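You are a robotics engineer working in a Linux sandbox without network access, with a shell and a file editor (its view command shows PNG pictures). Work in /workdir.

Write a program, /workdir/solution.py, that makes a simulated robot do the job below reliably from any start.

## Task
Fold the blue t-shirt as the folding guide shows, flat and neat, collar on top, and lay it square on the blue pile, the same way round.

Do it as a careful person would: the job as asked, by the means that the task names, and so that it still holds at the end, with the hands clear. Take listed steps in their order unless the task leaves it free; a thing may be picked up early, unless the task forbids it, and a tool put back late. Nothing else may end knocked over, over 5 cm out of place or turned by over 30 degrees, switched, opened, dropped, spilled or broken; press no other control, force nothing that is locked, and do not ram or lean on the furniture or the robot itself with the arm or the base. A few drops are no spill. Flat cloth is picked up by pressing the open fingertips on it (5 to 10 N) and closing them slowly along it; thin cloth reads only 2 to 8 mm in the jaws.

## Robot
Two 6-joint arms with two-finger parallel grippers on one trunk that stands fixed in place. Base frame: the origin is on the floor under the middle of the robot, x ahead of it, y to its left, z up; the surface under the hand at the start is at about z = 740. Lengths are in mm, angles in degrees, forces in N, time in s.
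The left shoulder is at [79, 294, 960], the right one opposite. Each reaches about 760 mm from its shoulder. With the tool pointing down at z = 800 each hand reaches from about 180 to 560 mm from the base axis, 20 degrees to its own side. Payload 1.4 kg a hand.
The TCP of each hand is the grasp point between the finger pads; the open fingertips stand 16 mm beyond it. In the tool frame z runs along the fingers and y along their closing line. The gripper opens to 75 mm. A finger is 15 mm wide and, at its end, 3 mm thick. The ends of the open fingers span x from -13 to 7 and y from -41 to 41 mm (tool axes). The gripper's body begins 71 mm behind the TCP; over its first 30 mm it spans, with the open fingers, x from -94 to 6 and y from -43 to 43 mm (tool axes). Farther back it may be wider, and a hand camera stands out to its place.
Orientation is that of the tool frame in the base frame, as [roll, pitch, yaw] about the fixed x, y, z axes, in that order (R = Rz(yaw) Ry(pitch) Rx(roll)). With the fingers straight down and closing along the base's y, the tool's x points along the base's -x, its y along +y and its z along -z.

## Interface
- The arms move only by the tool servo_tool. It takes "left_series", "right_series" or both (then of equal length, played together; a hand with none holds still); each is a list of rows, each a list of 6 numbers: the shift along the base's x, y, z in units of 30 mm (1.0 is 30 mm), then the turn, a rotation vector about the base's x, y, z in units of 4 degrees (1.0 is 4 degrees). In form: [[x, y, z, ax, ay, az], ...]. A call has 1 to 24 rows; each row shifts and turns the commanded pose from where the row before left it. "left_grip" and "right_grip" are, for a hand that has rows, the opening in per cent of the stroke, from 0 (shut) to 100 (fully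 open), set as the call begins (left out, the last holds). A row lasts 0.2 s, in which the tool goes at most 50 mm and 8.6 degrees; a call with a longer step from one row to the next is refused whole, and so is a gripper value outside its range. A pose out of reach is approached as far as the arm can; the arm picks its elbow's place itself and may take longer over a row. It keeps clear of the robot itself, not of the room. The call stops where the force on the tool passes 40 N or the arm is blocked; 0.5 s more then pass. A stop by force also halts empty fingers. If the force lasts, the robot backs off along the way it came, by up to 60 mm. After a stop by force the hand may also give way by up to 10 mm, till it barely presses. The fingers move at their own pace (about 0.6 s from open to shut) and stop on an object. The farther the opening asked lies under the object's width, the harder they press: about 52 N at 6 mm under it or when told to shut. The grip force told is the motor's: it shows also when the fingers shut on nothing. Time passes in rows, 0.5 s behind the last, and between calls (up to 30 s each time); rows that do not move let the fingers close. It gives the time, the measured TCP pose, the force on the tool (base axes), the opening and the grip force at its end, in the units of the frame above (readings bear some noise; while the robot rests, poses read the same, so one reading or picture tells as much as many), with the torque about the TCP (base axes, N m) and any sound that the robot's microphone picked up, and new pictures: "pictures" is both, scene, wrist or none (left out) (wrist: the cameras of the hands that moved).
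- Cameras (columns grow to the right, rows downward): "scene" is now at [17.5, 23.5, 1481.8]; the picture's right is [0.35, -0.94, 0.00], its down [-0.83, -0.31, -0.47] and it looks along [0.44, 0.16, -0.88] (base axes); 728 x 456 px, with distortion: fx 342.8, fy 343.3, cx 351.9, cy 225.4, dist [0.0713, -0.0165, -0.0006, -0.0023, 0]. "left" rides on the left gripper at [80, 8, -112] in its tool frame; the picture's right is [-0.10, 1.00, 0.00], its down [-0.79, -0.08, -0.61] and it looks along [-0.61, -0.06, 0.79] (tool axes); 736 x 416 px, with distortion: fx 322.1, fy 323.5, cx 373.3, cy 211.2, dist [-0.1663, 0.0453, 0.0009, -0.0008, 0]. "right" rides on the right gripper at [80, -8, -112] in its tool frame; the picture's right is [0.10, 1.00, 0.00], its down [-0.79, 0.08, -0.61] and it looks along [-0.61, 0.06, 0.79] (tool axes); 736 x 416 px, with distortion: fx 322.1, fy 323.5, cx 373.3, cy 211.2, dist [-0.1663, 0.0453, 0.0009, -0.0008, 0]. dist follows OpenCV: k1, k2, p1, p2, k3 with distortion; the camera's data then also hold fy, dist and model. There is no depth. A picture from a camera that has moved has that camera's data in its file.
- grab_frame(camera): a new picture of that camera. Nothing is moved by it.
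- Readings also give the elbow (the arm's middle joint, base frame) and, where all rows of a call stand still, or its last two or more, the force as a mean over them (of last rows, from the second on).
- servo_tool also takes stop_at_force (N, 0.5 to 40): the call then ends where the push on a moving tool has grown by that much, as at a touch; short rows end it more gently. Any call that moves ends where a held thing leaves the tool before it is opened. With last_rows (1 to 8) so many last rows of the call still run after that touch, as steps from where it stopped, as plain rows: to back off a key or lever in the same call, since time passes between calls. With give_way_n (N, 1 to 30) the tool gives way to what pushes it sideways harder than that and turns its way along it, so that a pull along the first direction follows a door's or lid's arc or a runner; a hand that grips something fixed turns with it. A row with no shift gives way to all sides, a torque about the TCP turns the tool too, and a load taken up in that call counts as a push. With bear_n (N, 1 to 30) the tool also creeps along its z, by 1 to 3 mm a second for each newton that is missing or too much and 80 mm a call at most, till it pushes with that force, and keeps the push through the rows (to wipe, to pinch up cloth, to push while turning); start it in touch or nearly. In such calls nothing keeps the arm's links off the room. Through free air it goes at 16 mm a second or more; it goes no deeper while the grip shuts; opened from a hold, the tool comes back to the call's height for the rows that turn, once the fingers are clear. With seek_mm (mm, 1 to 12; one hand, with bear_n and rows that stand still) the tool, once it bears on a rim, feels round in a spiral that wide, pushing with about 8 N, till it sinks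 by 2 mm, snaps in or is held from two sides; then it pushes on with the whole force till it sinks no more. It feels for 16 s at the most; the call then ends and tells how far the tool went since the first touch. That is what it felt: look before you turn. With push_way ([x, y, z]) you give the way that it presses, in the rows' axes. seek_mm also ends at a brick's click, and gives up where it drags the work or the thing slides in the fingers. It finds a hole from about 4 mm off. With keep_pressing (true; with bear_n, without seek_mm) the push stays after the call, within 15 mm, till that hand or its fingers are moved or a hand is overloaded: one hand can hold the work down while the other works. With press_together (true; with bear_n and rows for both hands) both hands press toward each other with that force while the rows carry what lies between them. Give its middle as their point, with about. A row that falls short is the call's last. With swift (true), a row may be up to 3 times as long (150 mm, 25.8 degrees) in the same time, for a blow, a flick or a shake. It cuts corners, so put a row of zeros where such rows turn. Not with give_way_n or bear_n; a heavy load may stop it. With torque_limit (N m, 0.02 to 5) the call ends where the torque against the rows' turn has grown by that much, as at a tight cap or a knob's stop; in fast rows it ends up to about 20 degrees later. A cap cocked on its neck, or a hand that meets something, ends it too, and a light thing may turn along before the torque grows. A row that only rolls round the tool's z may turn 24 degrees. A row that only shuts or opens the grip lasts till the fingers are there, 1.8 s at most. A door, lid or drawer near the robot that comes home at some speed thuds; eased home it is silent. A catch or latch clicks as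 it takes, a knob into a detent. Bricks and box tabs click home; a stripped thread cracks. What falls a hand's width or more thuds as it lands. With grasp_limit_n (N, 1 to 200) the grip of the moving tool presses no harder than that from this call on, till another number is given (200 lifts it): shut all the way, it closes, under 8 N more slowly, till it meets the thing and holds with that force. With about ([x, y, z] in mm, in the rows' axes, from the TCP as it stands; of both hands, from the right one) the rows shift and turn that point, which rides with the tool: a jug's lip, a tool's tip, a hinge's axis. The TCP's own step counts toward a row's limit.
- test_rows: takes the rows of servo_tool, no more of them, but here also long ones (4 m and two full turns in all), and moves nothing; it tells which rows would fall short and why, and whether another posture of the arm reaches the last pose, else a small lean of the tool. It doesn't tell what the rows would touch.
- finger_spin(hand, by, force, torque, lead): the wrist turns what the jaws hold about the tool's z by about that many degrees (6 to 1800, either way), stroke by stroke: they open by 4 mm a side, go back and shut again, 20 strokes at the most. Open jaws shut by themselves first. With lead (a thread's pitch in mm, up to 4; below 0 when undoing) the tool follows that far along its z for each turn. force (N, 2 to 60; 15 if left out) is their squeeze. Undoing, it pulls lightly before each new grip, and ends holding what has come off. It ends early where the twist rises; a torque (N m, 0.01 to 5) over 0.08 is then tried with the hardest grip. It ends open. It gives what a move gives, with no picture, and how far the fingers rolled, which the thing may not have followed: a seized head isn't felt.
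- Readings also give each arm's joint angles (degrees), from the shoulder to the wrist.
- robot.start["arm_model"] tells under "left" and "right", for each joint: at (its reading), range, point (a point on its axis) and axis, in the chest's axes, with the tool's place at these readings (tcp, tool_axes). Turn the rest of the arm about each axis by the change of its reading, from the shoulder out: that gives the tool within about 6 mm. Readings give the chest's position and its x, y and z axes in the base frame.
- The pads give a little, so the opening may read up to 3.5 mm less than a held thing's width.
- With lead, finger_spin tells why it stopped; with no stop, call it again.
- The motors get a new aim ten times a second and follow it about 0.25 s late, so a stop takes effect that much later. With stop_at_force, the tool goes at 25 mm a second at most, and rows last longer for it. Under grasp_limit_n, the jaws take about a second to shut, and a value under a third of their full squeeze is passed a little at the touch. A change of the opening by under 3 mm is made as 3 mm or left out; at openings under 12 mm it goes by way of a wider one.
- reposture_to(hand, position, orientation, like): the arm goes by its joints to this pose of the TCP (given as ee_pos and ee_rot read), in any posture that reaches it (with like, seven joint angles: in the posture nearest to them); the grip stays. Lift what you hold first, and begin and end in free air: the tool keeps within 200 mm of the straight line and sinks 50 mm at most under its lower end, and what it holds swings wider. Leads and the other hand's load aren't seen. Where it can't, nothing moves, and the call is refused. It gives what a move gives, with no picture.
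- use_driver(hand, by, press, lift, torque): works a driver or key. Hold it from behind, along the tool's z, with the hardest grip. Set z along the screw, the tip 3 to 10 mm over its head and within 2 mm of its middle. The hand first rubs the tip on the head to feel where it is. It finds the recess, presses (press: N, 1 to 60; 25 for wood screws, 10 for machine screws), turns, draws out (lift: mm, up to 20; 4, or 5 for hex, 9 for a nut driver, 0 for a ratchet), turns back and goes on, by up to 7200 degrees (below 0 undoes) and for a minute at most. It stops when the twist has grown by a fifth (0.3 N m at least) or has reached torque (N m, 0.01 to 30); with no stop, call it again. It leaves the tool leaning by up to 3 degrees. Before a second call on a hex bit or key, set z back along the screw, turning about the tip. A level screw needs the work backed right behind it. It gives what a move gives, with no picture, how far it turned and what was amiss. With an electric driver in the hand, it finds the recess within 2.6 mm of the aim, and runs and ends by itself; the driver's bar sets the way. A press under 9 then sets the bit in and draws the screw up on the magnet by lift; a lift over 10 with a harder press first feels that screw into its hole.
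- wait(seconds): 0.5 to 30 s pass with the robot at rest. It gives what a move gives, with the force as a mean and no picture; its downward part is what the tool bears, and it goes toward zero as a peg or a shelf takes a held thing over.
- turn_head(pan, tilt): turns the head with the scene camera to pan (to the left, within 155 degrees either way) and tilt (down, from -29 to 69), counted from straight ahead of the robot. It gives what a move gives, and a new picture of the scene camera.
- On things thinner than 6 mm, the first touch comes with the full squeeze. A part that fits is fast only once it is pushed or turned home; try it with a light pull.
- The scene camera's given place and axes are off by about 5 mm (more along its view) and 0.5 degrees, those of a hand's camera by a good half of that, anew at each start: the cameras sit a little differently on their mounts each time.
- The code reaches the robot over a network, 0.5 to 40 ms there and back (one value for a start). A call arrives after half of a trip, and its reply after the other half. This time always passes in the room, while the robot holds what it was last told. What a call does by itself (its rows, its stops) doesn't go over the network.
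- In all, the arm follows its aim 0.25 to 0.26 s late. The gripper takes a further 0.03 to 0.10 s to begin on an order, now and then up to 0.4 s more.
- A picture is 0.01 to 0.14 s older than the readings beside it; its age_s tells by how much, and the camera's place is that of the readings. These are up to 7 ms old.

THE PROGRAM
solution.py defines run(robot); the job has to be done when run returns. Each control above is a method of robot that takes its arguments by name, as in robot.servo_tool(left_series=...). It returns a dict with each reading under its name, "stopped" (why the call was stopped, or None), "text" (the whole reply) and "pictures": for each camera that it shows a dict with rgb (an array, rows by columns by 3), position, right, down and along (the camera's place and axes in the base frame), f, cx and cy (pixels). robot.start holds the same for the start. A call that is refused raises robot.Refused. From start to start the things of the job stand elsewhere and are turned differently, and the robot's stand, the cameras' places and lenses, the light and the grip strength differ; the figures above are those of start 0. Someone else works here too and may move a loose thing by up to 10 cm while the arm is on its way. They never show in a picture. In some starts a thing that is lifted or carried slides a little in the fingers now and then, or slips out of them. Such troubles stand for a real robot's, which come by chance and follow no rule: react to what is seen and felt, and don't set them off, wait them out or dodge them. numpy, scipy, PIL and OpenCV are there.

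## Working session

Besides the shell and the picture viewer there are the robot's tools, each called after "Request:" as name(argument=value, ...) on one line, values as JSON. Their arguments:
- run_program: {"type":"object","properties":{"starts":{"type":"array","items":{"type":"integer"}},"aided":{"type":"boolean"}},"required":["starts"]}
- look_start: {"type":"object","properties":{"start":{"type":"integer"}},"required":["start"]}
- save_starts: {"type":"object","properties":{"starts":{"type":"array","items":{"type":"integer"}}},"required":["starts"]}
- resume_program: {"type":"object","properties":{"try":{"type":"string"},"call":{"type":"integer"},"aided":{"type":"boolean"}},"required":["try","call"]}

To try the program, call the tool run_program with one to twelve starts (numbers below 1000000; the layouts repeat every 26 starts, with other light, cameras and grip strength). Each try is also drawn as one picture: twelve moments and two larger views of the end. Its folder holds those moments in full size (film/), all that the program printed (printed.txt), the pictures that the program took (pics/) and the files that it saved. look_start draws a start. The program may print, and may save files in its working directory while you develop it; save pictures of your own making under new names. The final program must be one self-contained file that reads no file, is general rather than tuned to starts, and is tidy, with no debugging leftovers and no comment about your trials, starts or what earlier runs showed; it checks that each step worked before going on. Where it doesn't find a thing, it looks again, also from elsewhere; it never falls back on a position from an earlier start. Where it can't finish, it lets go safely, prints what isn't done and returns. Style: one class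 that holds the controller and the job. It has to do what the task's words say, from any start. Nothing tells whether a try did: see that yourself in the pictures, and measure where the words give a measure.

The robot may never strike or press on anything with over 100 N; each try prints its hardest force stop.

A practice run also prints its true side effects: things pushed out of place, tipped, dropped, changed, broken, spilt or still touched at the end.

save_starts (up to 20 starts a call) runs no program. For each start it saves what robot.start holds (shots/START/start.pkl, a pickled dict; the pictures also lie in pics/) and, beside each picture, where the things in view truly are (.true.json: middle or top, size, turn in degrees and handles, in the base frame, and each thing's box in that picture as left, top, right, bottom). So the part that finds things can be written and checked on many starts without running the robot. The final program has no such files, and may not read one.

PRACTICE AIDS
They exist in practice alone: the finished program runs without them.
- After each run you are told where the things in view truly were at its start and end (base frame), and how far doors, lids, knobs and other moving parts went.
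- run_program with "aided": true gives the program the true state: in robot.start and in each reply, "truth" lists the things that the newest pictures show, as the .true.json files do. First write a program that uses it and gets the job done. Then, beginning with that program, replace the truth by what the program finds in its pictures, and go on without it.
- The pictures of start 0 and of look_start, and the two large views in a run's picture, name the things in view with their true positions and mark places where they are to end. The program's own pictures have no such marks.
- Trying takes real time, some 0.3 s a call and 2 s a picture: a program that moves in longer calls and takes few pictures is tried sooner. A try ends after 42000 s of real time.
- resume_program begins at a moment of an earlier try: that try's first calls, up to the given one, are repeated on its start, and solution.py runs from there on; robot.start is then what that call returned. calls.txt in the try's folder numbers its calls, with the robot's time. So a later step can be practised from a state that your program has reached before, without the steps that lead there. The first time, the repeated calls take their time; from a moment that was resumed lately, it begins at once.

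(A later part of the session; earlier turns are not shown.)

View /tmp/m1.png

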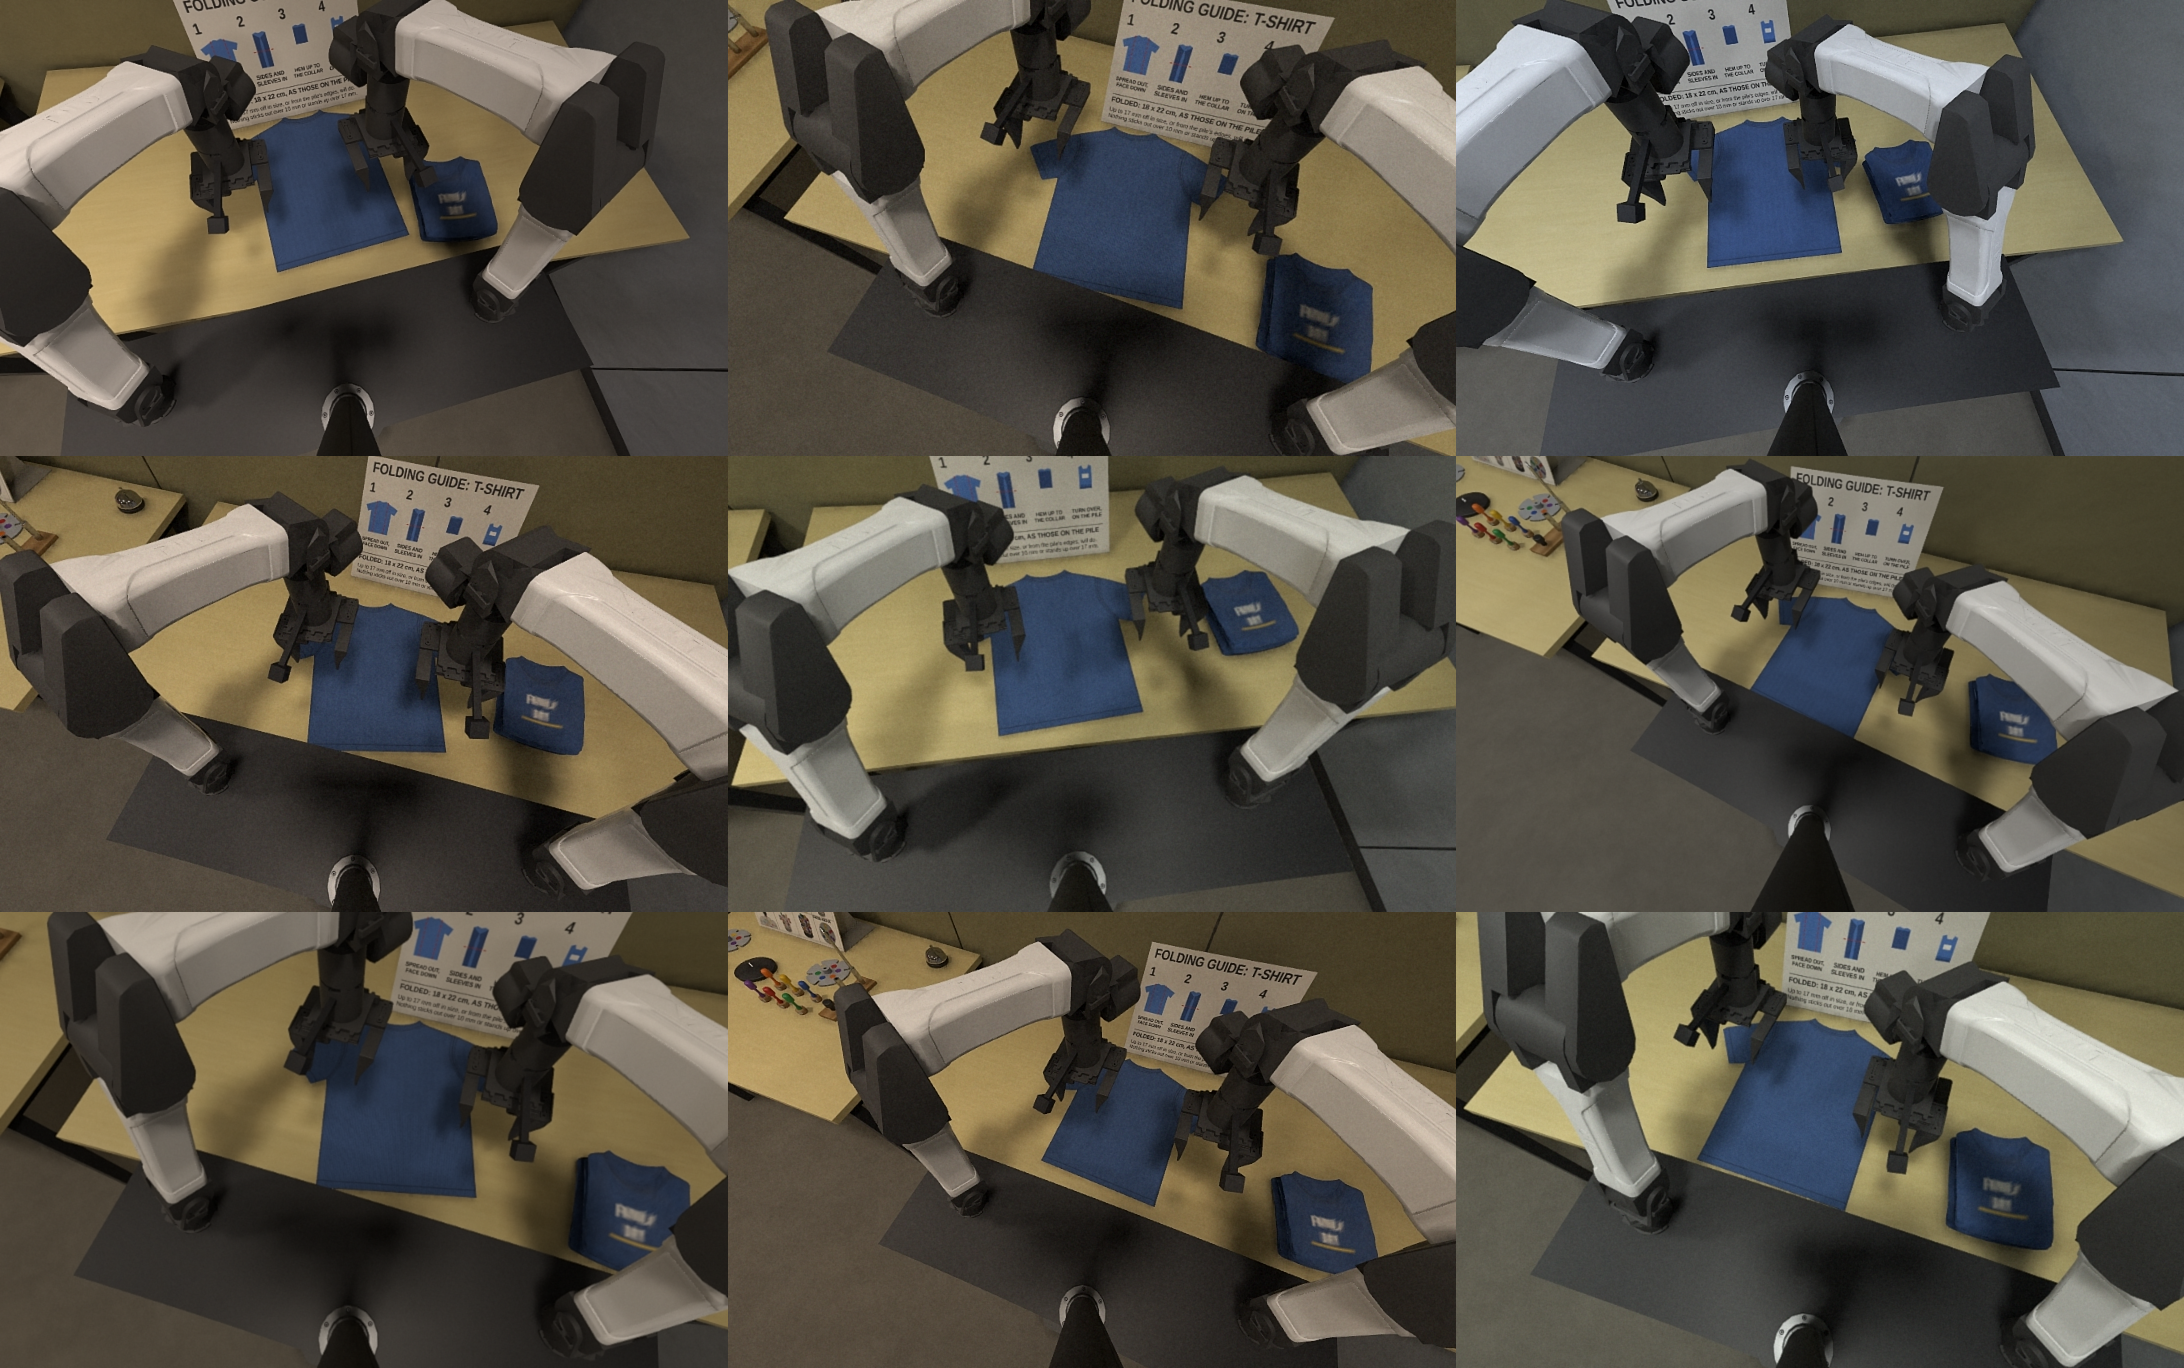

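View /tmp/m2.png

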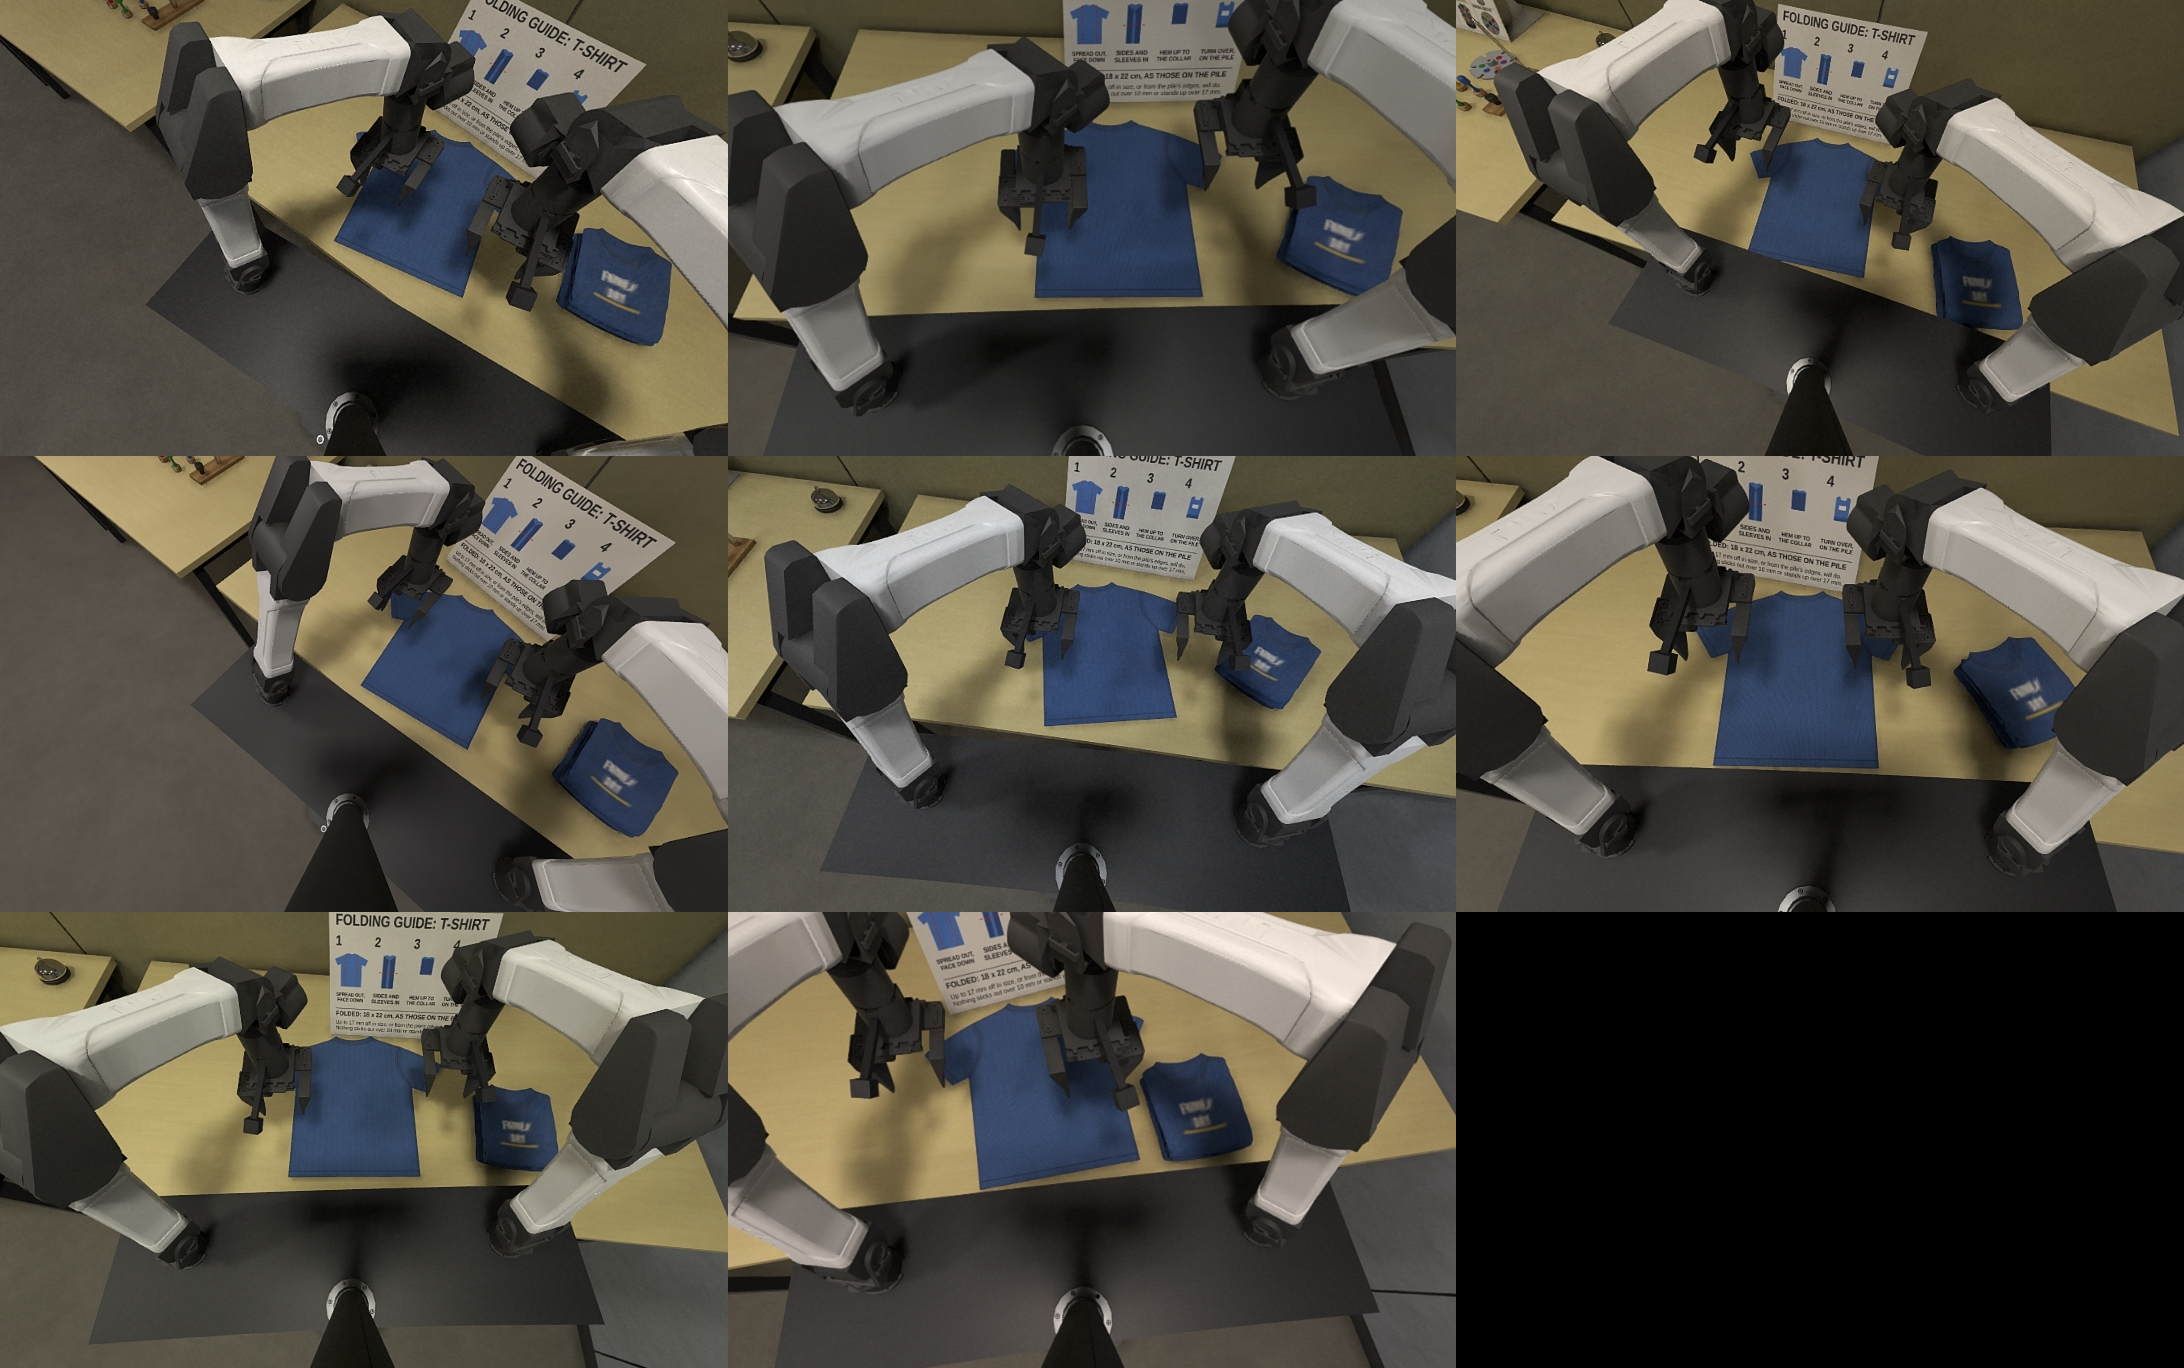

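```bash
mkdir -p /workdir/dev; cd /workdir/dev; cat > kin.py <<'EOF'
import numpy as np, pickle
from scipy.spatial.transform import Rotation as Rot
from scipy.optimize import least_squares
D=pickle.load(open('/workdir/shots/0/start.pkl','rb'))
IDX=[0,1,3,4,5,6]
class Kin:
    def __init__(s,m,chest=(0,0,960)):
        s.at=np.array(m['at'])[IDX]; s.rng=np.array(m['range'])[IDX]
        s.pt=np.array(m['point'])[IDX]+chest; s.ax=np.array(m['axis'])[IDX]
        s.ax/=np.linalg.norm(s.ax,axis=1)[:,None]
        s.tcp=np.array(m['tcp'])+chest; s.R=Rot.from_matrix(np.array(m['tool_axes']).T).as_matrix()
    def fk(s,q,full=False):
        R=np.eye(3); t=np.zeros(3); pts=[];axs=[]
        for i in range(6):
            pts.append(R@s.pt[i]+t); axs.append(R@s.ax[i])
            a=s.ax[i]; th=np.radians(q[i]-s.at[i])
            K=np.array([[0,-a[2],a[1]],[a[2],0,-a[0]],[-a[1],a[0],0]])
            Ri=np.eye(3)+np.sin(th)*K+(1-np.cos(th))*K@K
            t=t+R@(s.pt[i]-Ri@s.pt[i]); R=R@Ri
        if full: return R@s.tcp+t,R@s.R,np.array(pts),np.array(axs)
        return R@s.tcp+t,R@s.R
    def ik(s,p,R,q0=None,margin=2):
        q=s.at.copy() if q0 is None else np.array(q0,float)
        for it in range(60):
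            pp,RR,pts,axs=s.fk(q,True)
            e=np.r_[p-pp,200*Rot.from_matrix(R@RR.T).as_rotvec()]
            if np.linalg.norm(e)<0.1: break
            J=np.vstack([np.cross(axs,pp-pts).T,200*axs.T])
            dq=np.degrees(np.linalg.solve(J.T@J+100*np.eye(6),J.T@e))
            dq*=min(1,20/np.abs(dq).max())
            q=np.clip(q+dq,s.rng[:,0]+margin,s.rng[:,1]-margin)
        return q,np.linalg.norm(e)
K={h:Kin(D['arm_model'][h]) for h in('left','right')}
DOWN=np.diag([-1.,1,-1])
def tool(yaw,pitch=0,roll=0):
    return Rot.from_euler('ZYX',[yaw,-pitch,roll],degrees=True).as_matrix()@DOWN
if __name__=='__main__':
    for s in (1,2,3):
        d=pickle.load(open(f'/workdir/shots/{s}/start.pkl','rb'))
        for h in K:
            p,R=K[h].fk(np.array(d[h+'_joint angles'])[IDX]); print(p.round(1),d[h+'_ee_pos'],Rot.from_matrix(R).as_euler('xyz',degrees=True).round(1),d[h+'_ee_rot'])
    k=K['left']
    for z in (755,850,950):
      for pitch in (-30,0,15,30,45,60):
        ok=[]
        for r in range(0,800,10):
            q,e=k.ik(np.array([60+r,300,z]),tool(0,pitch))
            if e<1: ok.append(r)
        print(z,pitch,ok[:1],ok[-1:])
EOF
python3 kin.py
```

```text
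[285.  173.7 994.7] [284.9, 173.4, 994.8] [-1.797e+02 -1.000e-01  1.798e+02] [-179.7, -0.1, 179.8]
[ 262.7  -71.  1004.1] [262.7, -70.4, 1004.4] [ 180.    -0.3 -179.8] [179.9, -0.2, -179.7]
[319.3 102.8 975.4] [319.3, 102.8, 975.0] [180.    0.5 179.7] [179.9, 0.4, 179.7]
[ 360.3 -160.1  952.8] [360.5, -160.5, 952.7] [ 1.796e+02  1.000e-01 -1.798e+02] [179.7, 0.1, -179.8]
[ 288.4  269.7 1029. ] [288.5, 270.1, 1029.3] [-179.9   -0.   179.9] [-179.9, 0.1, 179.9]
[327.2 -71.5 952.7] [327.2, -71.3, 952.5] [ 180.     0.4 -179.7] [-180.0, 0.4, -179.6]
755 -30 [0] [350]
755 0 [70] [490]
755 15 [130] [550]
755 30 [200] [610]
755 45 [260] [670]
755 60 [330] [720]
850 -30 [0] [300]
850 0 [0] [470]
850 15 [10] [530]
850 30 [70] [600]
850 45 [180] [660]
850 60 [290] [720]
950 -30 [80] [120]
950 0 [40] [410]
950 15 [40] [490]
950 30 [40] [570]
950 45 [80] [640]
950 60 [160] [700]
```

```bash
cd /workdir; cat > solution.py <<'EOF'
import numpy as np, time
from scipy.spatial.transform import Rotation as Rot
def show(tag,r,hs=('left','right')):
    for h in hs:
        print(tag,h,'t',r['time_s'],r[h+'_ee_pos'],r[h+'_ee_rot'],'F',r[h+'_ft_force'],'w',r[h+'_gripper_width'],r['stopped'],'real %.1f'%(time.time()-T0))
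def run(robot):
    global T0; T0=time.time()
    r=robot.start
    print([m for m in dir(robot) if not m.startswith('_')])
    print(r.get('truth'))
    show('s',r)
    def go(pl,pr,n=10,**k):
        a={}
        for h,p in (('left',pl),('right',pr)):
            if p is not None: a[h+'_series']=[list((np.array(p)/30/n))+[0,0,0]]*n
        return robot.servo_tool(**a,**k)
    L=np.array([250,520,950])-r['left_ee_pos']; R=np.array([150,-620,950])-r['right_ee_pos']
    r=go(L,R,16); show('park',r); print(r['text'])
    r=robot.turn_head(pan=-10,tilt=60); print(r['text']); print(r.get('truth'))
    for i in range(2):
        r=go([0,0,0],[0,0,0],2); show('zero',r)
    r=go([50,-284,-150],None,12); show('over',r,['left'])
    r=go([0,0,-80],None,16,stop_at_force=6,left_grip=50); show('touch',r,['left']); print(r['text'])
    r=go([0,0,0],None,5,bear_n=7,pictures='both'); show('bear',r,['left']); print(r['text'])
    r=go([0,0,0],None,8,bear_n=7,left_grip=0,grasp_limit_n=30,pictures='both'); show('shut',r,['left']); print(r['text'])
    r=go([0,0,80],None,6,pictures='both'); show('up',r,['left']); print(r['text'])
    r=go([0,0,80],None,6,pictures='both'); show('up',r,['left']); print(r.get('truth'))
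EOF
```

```text
(no output)
```

Request:
run_program(starts=[7], aided=true)

```text
start 7: the program ran to its end; ended at 21 s after 10 calls; force stops 0; side effects: family tee is still touched; picture: runs/003_start7/film.png
truly, at the start (base frame, mm): blue t-shirt middle [429.0, 80.0, 742.0], its own corners (two of the hem, then the upper outer ends) [[204.0, -97.0, 742.0], [190.0, 236.0, 742.0], [532.0, 337.0, 743.0], [554.0, -167.0, 743.0]], the middle of its top edge [631.0, 89.0, 742.0], 100% lying open; folded blue t-shirt middle [377.0, -356.0, 792.0], turned -104.0 degrees; folded blue t-shirt middle [378.0, -366.0, 771.0], turned -103.0 degrees; folded blue t-shirt middle [384.0, -359.0, 750.0], turned -105.0 degrees
truly, at the end (base frame, mm): blue t-shirt middle [392.0, 129.0, 768.0], its own corners (two of the hem, then the upper outer ends) [[163.0, 17.0, 742.0], [296.0, 272.0, 826.0], [426.0, 354.0, 741.0], [506.0, -113.0, 743.0]], the middle of its top edge [578.0, 144.0, 742.0], 82% lying open; folded blue t-shirt middle [377.0, -356.0, 792.0], turned -104.0 degrees; folded blue t-shirt middle [378.0, -366.0, 771.0], turned -103.0 degrees; folded blue t-shirt middle [384.0, -359.0, 750.0], turned -105.0 degrees
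rist_torque: [-0.09, 0.02, -0.01]
left_gripper_width: 2.5
left_grip_force: 32.4
left_joint angles: [13.2, 26.3, 0.0, 129.8, 23.8, 88.5, 13.4]
left_elbow: [192.9, 268.9, 1197.0]
right_ee_pos: [150.9, -619.0, 952.1]
right_ee_rot: [-179.5, 0.0, -179.9]
right_ft_force: [-0.4, 0.6, -0.4]
right_mean force: [-0.01, 0.51, 0.19]
right_wrist_torque: [0.0, -0.01, 0.02]
right_gripper_width: 75.0
right_grip_force: 0.0
right_joint angles: [-67.0, 16.0, 0.0, 92.6, 70.9, 90.2, -67.1]
right_elbow: [96.0, -385.0, 1214.0]
left joints allow a turn about the tool's z of: [140.0, -110.0]
chest position: [-0.3, -0.3, 959.9]
chest axes: [[1.0, 0.0, 0.0001], [0.0, 1.0, 0.0001], [-0.0001, -0.0001, 1.0]]
head pan, tilt: [-10.0, 60.1]
up left t 19.3 [301.1, 232.7, 832.4] [-179.8, 0.5, 180.0] F [0.0, -0.5, -2.1] w 2.5 None real 137.6
time_s: 19.3
left_ee_pos: [301.1, 232.7, 832.4]
left_ee_rot: [-179.8, 0.5, 180.0]
left_ft_force: [0.0, -0.5, -2.1]
left_wrist_torque: [-0.04, 0.02, -0.05]
left_gripper_width: 2.5
left_grip_force: 31.9
left_joint angles: [13.2, 13.8, 0.0, 124.5, 41.1, 89.9, 13.2]
left_elbow: [140.9, 281.0, 1216.0]
right_ee_pos: [150.9, -619.0, 952.1]
right_ee_rot: [-179.5, 0.0, -179.9]
right_ft_force: [-0.8, 0.9, -0.1]
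right_wrist_torque: [0.0, 0.01, 0.01]
right_gripper_width: 75.0
right_grip_force: 0.0
right_joint angles: [-67.0, 16.0, 0.0, 92.6, 70.9, 90.2, -67.1]
right_elbow: [96.0, -385.0, 1214.0]
left joints allow a turn about the tool's z of: [140.0, -110.0]
chest position: [-0.2, -0.2, 959.9]
chest axes: [[1.0, 0.0, 0.0], [0.0, 1.0, 0.0], [0.0, 0.0, 1.0]]
head pan, tilt: [-10.0, 60.1]
up left t 21.1 [299.7, 232.5, 912.3] [-179.9, 0.4, 179.8] F [0.2, 0.4, -1.4] w 2.5 None real 158.0
[{'name': 'blue t-shirt', 'centre': [392.0, 129.0, 768.0], 'corners': [[163.0, 17.0, 742.0], [496.0, -120.0, 743.0], [587.0, 200.0, 742.0], [414.0, 357.0, 742.0]], 'top_z': 909.0, 'own_corners': [[163.0, 17.0, 742.0], [295.0, 272.0, 826.0], [426.0, 354.0, 741.0], [506.0, -113.0, 743.0]], 'lies_open': 0.82, 'neck': [578.0, 144.0, 742.0]}, {'name': 'folded blue t-shirt', 'centre': [377.0, -356.0, 792.0], 'size': [189.0, 229.0, 21.0], 'yaw': -104.0, 'tilt': 0, 'foot_top_z': [782.0, 802.0]}, {'name': 'folded blue t-shirt', 'centre': [378.0, -366.0, 771.0], 'size': [189.0, 229.0, 21.0], 'yaw': -103.0, 'tilt': 0, 'foot_top_z': [758.0, 783.0]}, {'name': 'folded blue t-shirt', 'centre': [384.0, -359.0, 750.0], 'size': [189.0, 229.0, 21.0], 'yaw': -105.0, 'tilt': 0, 'foot_top_z': [738.0, 762.0]}]
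```

```bash
cd /workdir; ls runs/003_start7 runs/003_start7/*/; cat runs/003_start7/calls.txt; grep -E "real|^\['" runs/003_start7/printed.txt; grep -n -A22 "^touch" runs/003_start7/printed.txt | head -40
```

```text
runs/003_start7:
calls.txt
film
film.png
pics
printed.txt
solution.py

runs/003_start7/film/:
00_0s.png
01_5s.png
02_5s.png
03_12s.png
04_14s.png
05_14s.png
06_18s.png
07_18s.png
08_19s.png
09_21s.png
10_21s.png
11_21s.png

runs/003_start7/pics/:
000_left.json
000_left.png
000_right.json
000_right.png
000_scene.json
000_scene.png
002_scene.json
002_scene.png
008_left.json
008_left.png
008_scene.json
008_scene.png
009_left.json
009_left.png
009_scene.json
009_scene.png
010_left.json
010_left.png
010_scene.json
010_scene.png
011_left.json
011_left.png
011_scene.json
011_scene.png
1 3.8 s servo_tool
2 5.0 s turn_head
3 5.9 s servo_tool
4 6.8 s servo_tool
5 9.8 s servo_tool
6 12.5 s servo_tool
7 14.0 s servo_tool
8 17.6 s servo_tool
9 19.3 s servo_tool
10 21.1 s servo_tool
['Refused', 'start']
s left t 0.0 [291.0, 165.8, 1010.6] [179.8, 0.2, 179.9] F [-0.8, -0.3, 0.0] w 75.0 None real 0.0
s right t 0.0 [317.0, -107.3, 952.3] [-179.9, 0.3, -179.6] F [-0.1, -0.2, -0.1] w 75.0 None real 0.0
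park left t 3.8 [246.9, 518.3, 950.3] [179.7, -0.1, -179.9] F [-1.5, -2.3, -1.3] w 75.0 None real 3.5
park right t 3.8 [151.2, -618.2, 952.7] [-179.5, 0.1, -179.9] F [-1.1, 3.6, -0.5] w 75.0 None real 3.5
zero left t 5.9 [247.2, 518.3, 950.1] [179.7, -0.1, -179.9] F [-0.6, -0.6, -0.5] w 75.0 None real 6.7
zero right t 5.9 [151.1, -618.9, 952.0] [-179.6, 0.0, -179.9] F [-1.1, 2.2, -2.1] w 75.0 None real 6.7
zero left t 6.8 [247.2, 518.3, 950.1] [179.7, -0.1, -179.9] F [-1.1, -1.2, 0.1] w 75.0 None real 7.7
zero right t 6.8 [151.1, -618.9, 952.0] [-179.6, 0.0, -179.9] F [-0.2, 2.4, -1.3] w 75.0 None real 7.7
over left t 9.8 [297.0, 235.4, 800.6] [-179.8, 0.0, 179.6] F [-0.5, 0.3, 0.2] w 75.0 None real 11.4
touch left t 12.5 [299.2, 234.1, 757.2] [-180.0, -0.2, 179.6] F [0.7, 0.0, 2.5] w 38.1 stopped in row 11 (left hand): the force on the tool changed by as much as was asked; the commanded pose now lies on the row's line, as far along as the tool got real 26.1
bear left t 14.0 [299.3, 234.5, 756.7] [-180.0, -0.3, 179.7] F [-0.1, 0.3, 8.4] w 37.8 None real 49.9
shut left t 17.6 [298.5, 228.9, 757.0] [-178.5, -0.3, -179.8] F [1.8, -2.3, 6.8] w 2.5 None real 109.3
up left t 19.3 [301.1, 232.7, 832.4] [-179.8, 0.5, 180.0] F [0.0, -0.5, -2.1] w 2.5 None real 137.6
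up left t 21.1 [299.7, 232.5, 912.3] [-179.9, 0.4, 179.8] F [0.2, 0.4, -1.4] w 2.5 None real 158.0
55:touch left t 12.5 [299.2, 234.1, 757.2] [-180.0, -0.2, 179.6] F [0.7, 0.0, 2.5] w 38.1 stopped in row 11 (left hand): the force on the tool changed by as much as was asked; the commanded pose now lies on the row's line, as far along as the tool got real 26.1
56-time_s: 12.5
57-left_ee_pos: [299.2, 234.1, 757.2]
58-left_ee_rot: [-180.0, -0.2, 179.6]
59-left_ft_force: [0.7, 0.0, 2.5]
60-left_wrist_torque: [-0.06, 0.03, -0.01]
61-left_gripper_width: 38.1
62-left_grip_force: 0.1
63-left_joint angles: [13.2, 26.3, 0.0, 129.7, 24.3, 90.0, 12.7]
64-left_elbow: [192.8, 269.1, 1196.9]
65-right_ee_pos: [150.9, -619.0, 952.1]
66-right_ee_rot: [-179.5, 0.0, -179.9]
67-right_ft_force: [0.3, -0.5, 0.6]
68-right_wrist_torque: [0.02, 0.01, -0.02]
69-right_gripper_width: 75.0
70-right_grip_force: 0.1
71-right_joint angles: [-67.0, 16.0, 0.0, 92.6, 70.9, 90.2, -67.1]
72-right_elbow: [96.0, -385.0, 1214.0]
73-left joints allow a turn about the tool's z of: [140.0, -110.0]
74-chest position: [-0.2, -0.2, 959.9]
75-chest axes: [[1.0, 0.0, 0.0], [0.0, 1.0, 0.0], [0.0, 0.0, 1.0]]
76-head pan, tilt: [-10.0, 60.1]
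77-stopped in row 11 (left hand): the force on the tool changed by as much as was asked; the commanded pose now lies on the row's line, as far along as the tool got
```

View /workdir/runs/003_start7/film.png

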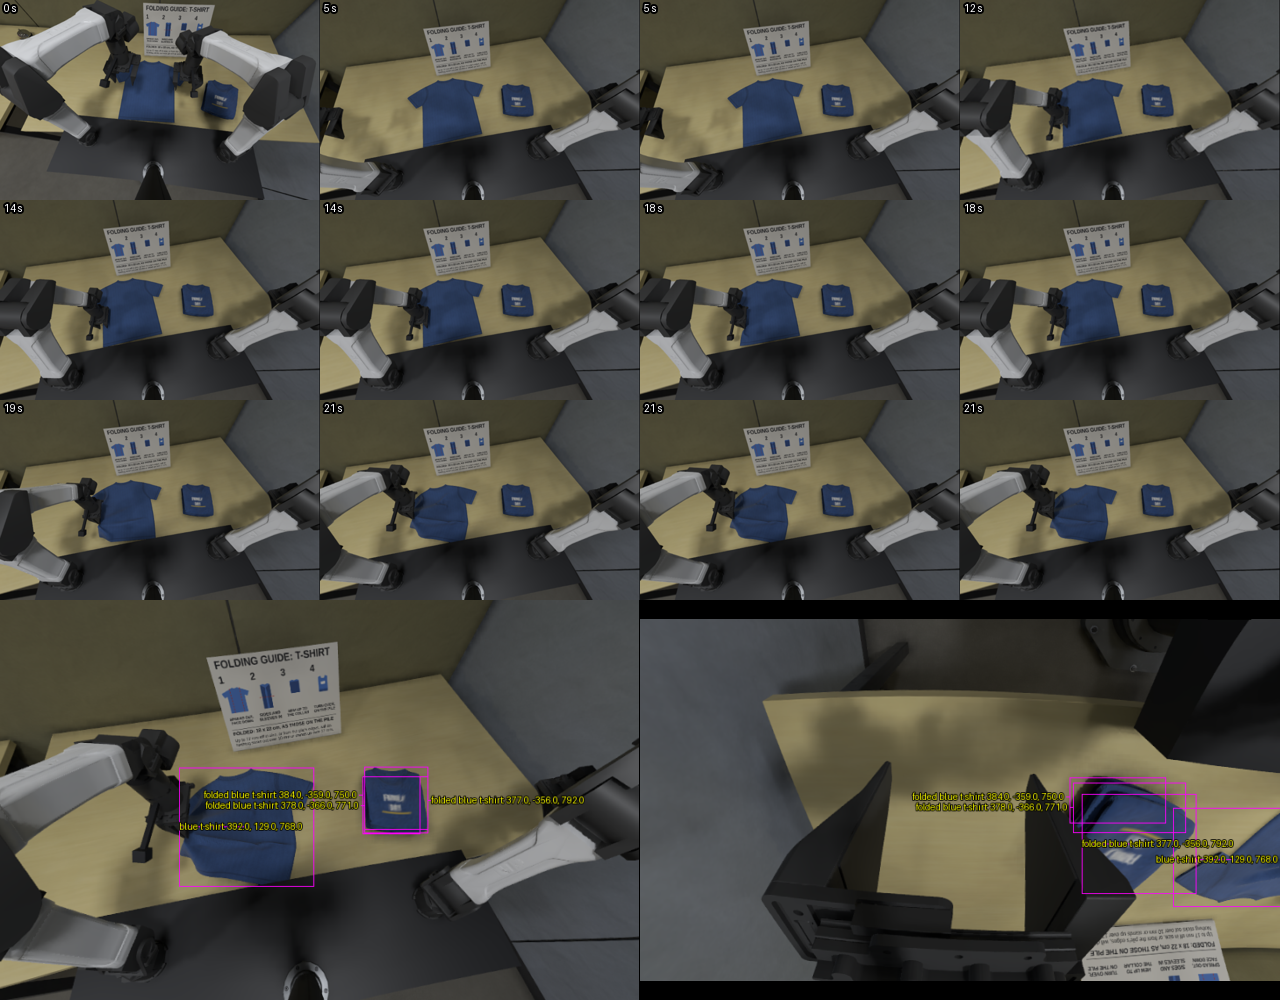

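```bash
cd /workdir; cat > dev/mont.py <<'EOF'
import sys,glob
from PIL import Image,ImageDraw
out=sys.argv[1]; cols=int(sys.argv[2]); fs=sys.argv[3:]
ims=[Image.open(f).convert('RGB') for f in fs]
w=max(i.width for i in ims); h=max(i.height for i in ims)
M=Image.new('RGB',(w*cols,h*((len(ims)+cols-1)//cols)))
for k,(i,f) in enumerate(zip(ims,fs)):
    ImageDraw.Draw(i).text((3,3),f.split('/')[-1],fill=(255,255,0)); M.paste(i,((k%cols)*w,(k//cols)*h))
M.save(out)
EOF
cd runs/003_start7/pics; python3 ../../../dev/mont.py /tmp/a.png 2 002_scene.png 008_left.png 009_scene.png 009_left.png 011_scene.png 011_left.png
```

```text
(no output)
```

View /tmp/a.png

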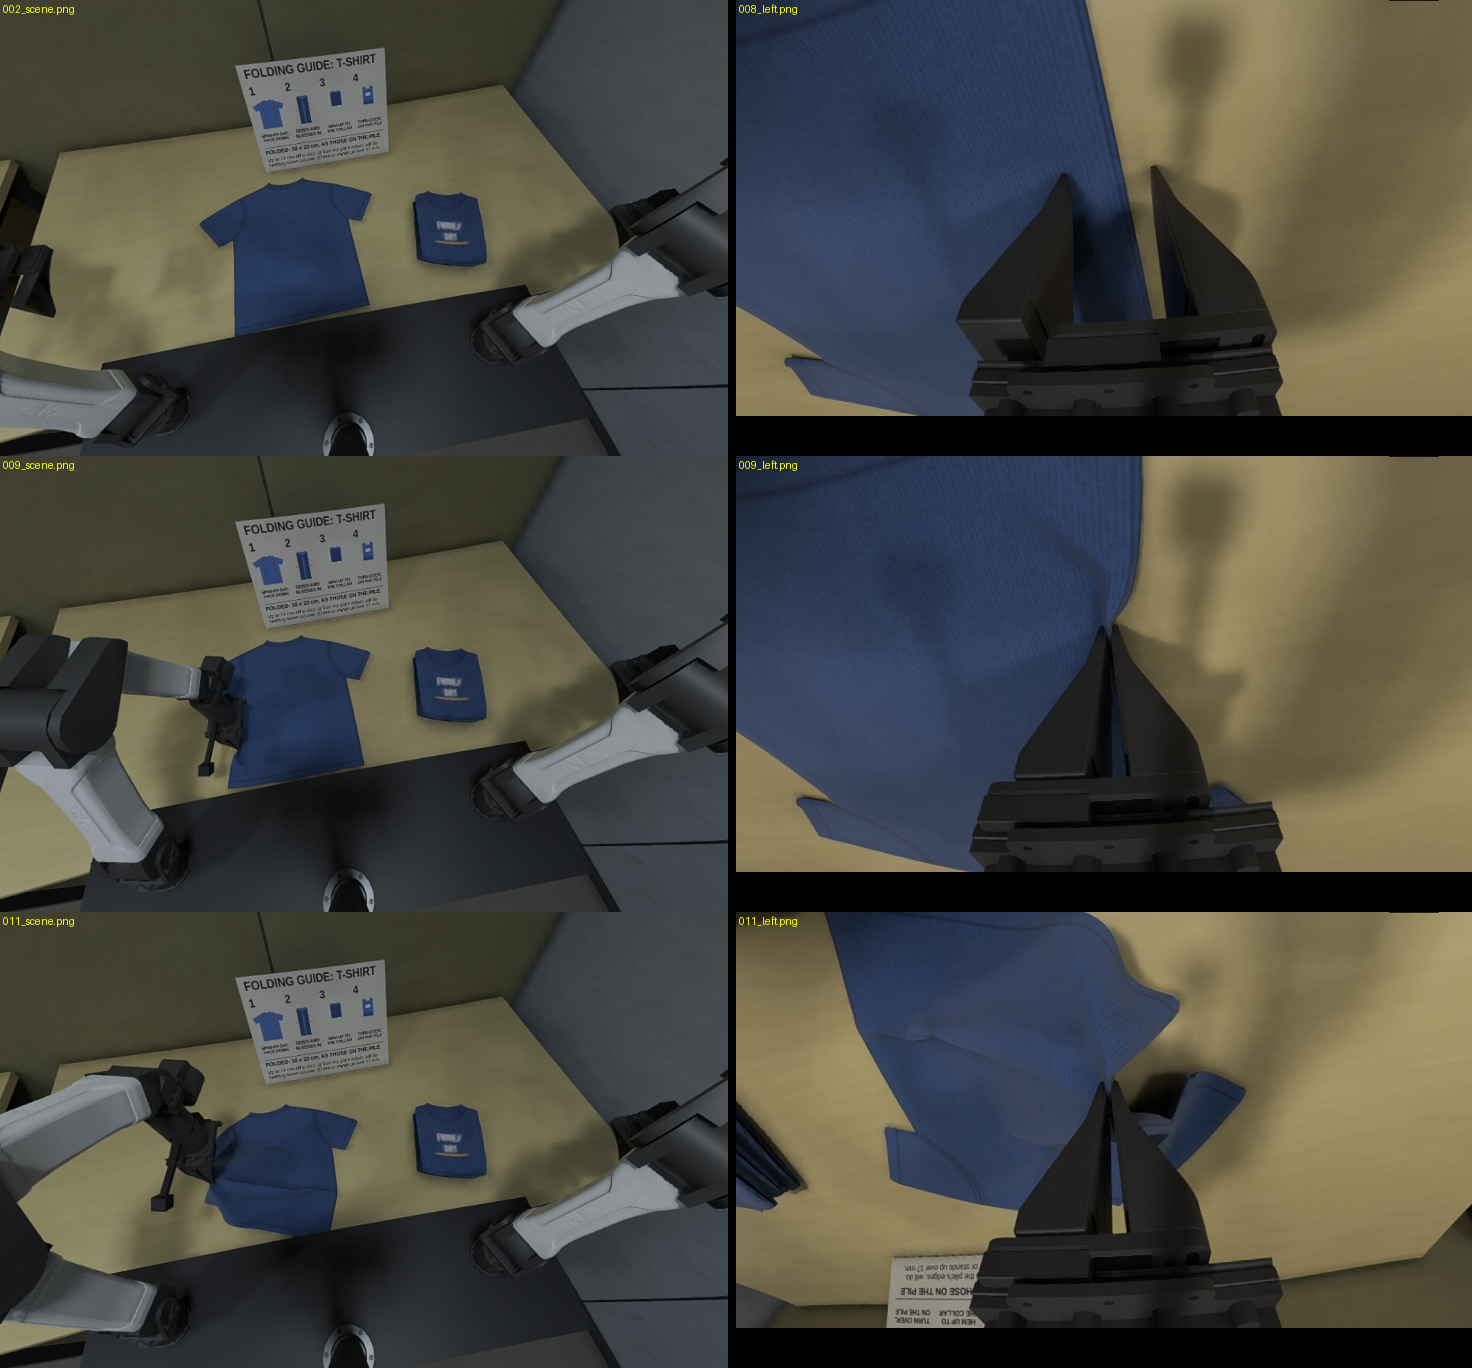

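```bash
cd /workdir/dev; cat > vis.py <<'EOF'
import numpy as np, cv2, json
from PIL import Image
def load(path):
    c=json.load(open(path.replace('.png','.json'))); c={k:(np.array(v) if isinstance(v,list) else v) for k,v in c.items()}
    c['rgb']=np.array(Image.open(path).convert('RGB')); return c
def project(c,P):
    d=np.asarray(P,float)-c['position']; z=d@c['along']; x=d@c['right']/z; y=d@c['down']/z
    k1,k2,p1,p2,k3=c['dist']; r2=x*x+y*y; g=1+k1*r2+k2*r2**2+k3*r2**3
    xd=x*g+2*p1*x*y+p2*(r2+2*x*x); yd=y*g+p1*(r2+2*y*y)+2*p2*x*y
    uv=np.stack([c['f']*xd+c['cx'],c['fy']*yd+c['cy']],-1); uv[(z<=0)|(r2>3.0)]=-1e4
    return uv
def top(c,z=742,x0=100,x1=850,y0=-700,y1=500,s=1.0):
    X,Y=np.meshgrid(np.arange(x1,x0,-s),np.arange(y1,y0,-s),indexing='ij')
    uv=project(c,np.stack([X,Y,np.full(X.shape,z)],-1)).astype(np.float32)
    return cv2.remap(c['rgb'],uv[...,0],uv[...,1],cv2.INTER_CUBIC)
def grid(im,x1,y1,s=1.0,step=50):
    im=im.copy(); h,w=im.shape[:2]; ov=im.copy()
    for x in range(-1000,1500,step):
        r=int(round((x1-x)/s))
        if 0<=r<h:
            cv2.line(ov,(0,r),(w,r),(255,255,255),1)
            if x%100==0: cv2.putText(im,str(x),(2,r-2),0,0.4,(255,255,0),1); cv2.putText(ov,str(x),(2,r-2),0,0.4,(255,255,0),1)
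    for y in range(-1000,1500,step):
        q=int(round((y1-y)/s))
        if 0<=q<w:
            cv2.line(ov,(q,0),(q,h),(255,255,255),1)
            if y%100==0: cv2.putText(im,str(y),(q+2,12),0,0.4,(255,255,0),1); cv2.putText(ov,str(y),(q+2,12),0,0.4,(255,255,0),1)
    return cv2.addWeighted(im,0.8,ov,0.2,0)
EOF
python3 - <<'EOF'
from vis import *
c=load('/workdir/runs/003_start7/pics/002_scene.png')
t=top(c)
Image.fromarray(grid((t*1.5).clip(0,255).astype(np.uint8),850,500)).save('/tmp/a.png')
f=t.astype(float); m=((f[...,2]-f[...,0])/(f.sum(-1)+1)>0.1).astype(np.uint8)
cs,_=cv2.findContours(m,cv2.RETR_EXTERNAL,cv2.CHAIN_APPROX_NONE)
cs=max(cs,key=cv2.contourArea); p=cv2.approxPolyDP(cs,3,True)[:,0]
P=np.c_[850-p[:,1],500-p[:,0]]; print(P)
o=np.array([197,69.5]);a=np.radians(2.5); U=np.array([np.cos(a),np.sin(a)]);V=np.array([-U[1],U[0]])
print(np.c_[(P-o)@U,(P-o)@V].round())
ims=[]
for s in range(26):
    c=load(f'/workdir/shots/{s}/pics/000_scene.png'); t=grid(top(c,s=3,x0=50,x1=950,y0=-650,y1=550),950,550,3,100); cv2.putText(t,str(s),(180,290),0,0.7,(255,0,0),2); ims.append(t)
ims+= [ims[0]*0]*4
Image.fromarray(np.vstack([np.hstack(ims[i*5:i*5+5]) for i in range(6)])).save('/tmp/b.png')
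EOF
```

```text
[[ 549 -161]
 [ 603  -62]
 [ 630   18]
 [ 645   43]
 [ 632   72]
 [ 628   99]
 [ 632  133]
 [ 642  151]
 [ 627  170]
 [ 581  269]
 [ 533  344]
 [ 527  349]
 [ 519  348]
 [ 442  294]
 [ 454  262]
 [ 450  255]
 [ 190  241]
 [ 208  -87]
 [ 465  -77]
 [ 469  -81]
 [ 459 -115]
 [ 528 -155]]
[[ 342. -246.]
 [ 400. -149.]
 [ 430.  -70.]
 [ 446.  -46.]
 [ 435.  -16.]
 [ 432.   11.]
 [ 437.   44.]
 [ 448.   62.]
 [ 434.   82.]
 [ 392.  183.]
 [ 348.  260.]
 [ 342.  265.]
 [ 334.  264.]
 [ 255.  214.]
 [ 265.  181.]
 [ 261.  174.]
 [   0.  172.]
 [   4. -157.]
 [ 261. -158.]
 [ 265. -162.]
 [ 254. -196.]
 [ 321. -239.]]
```

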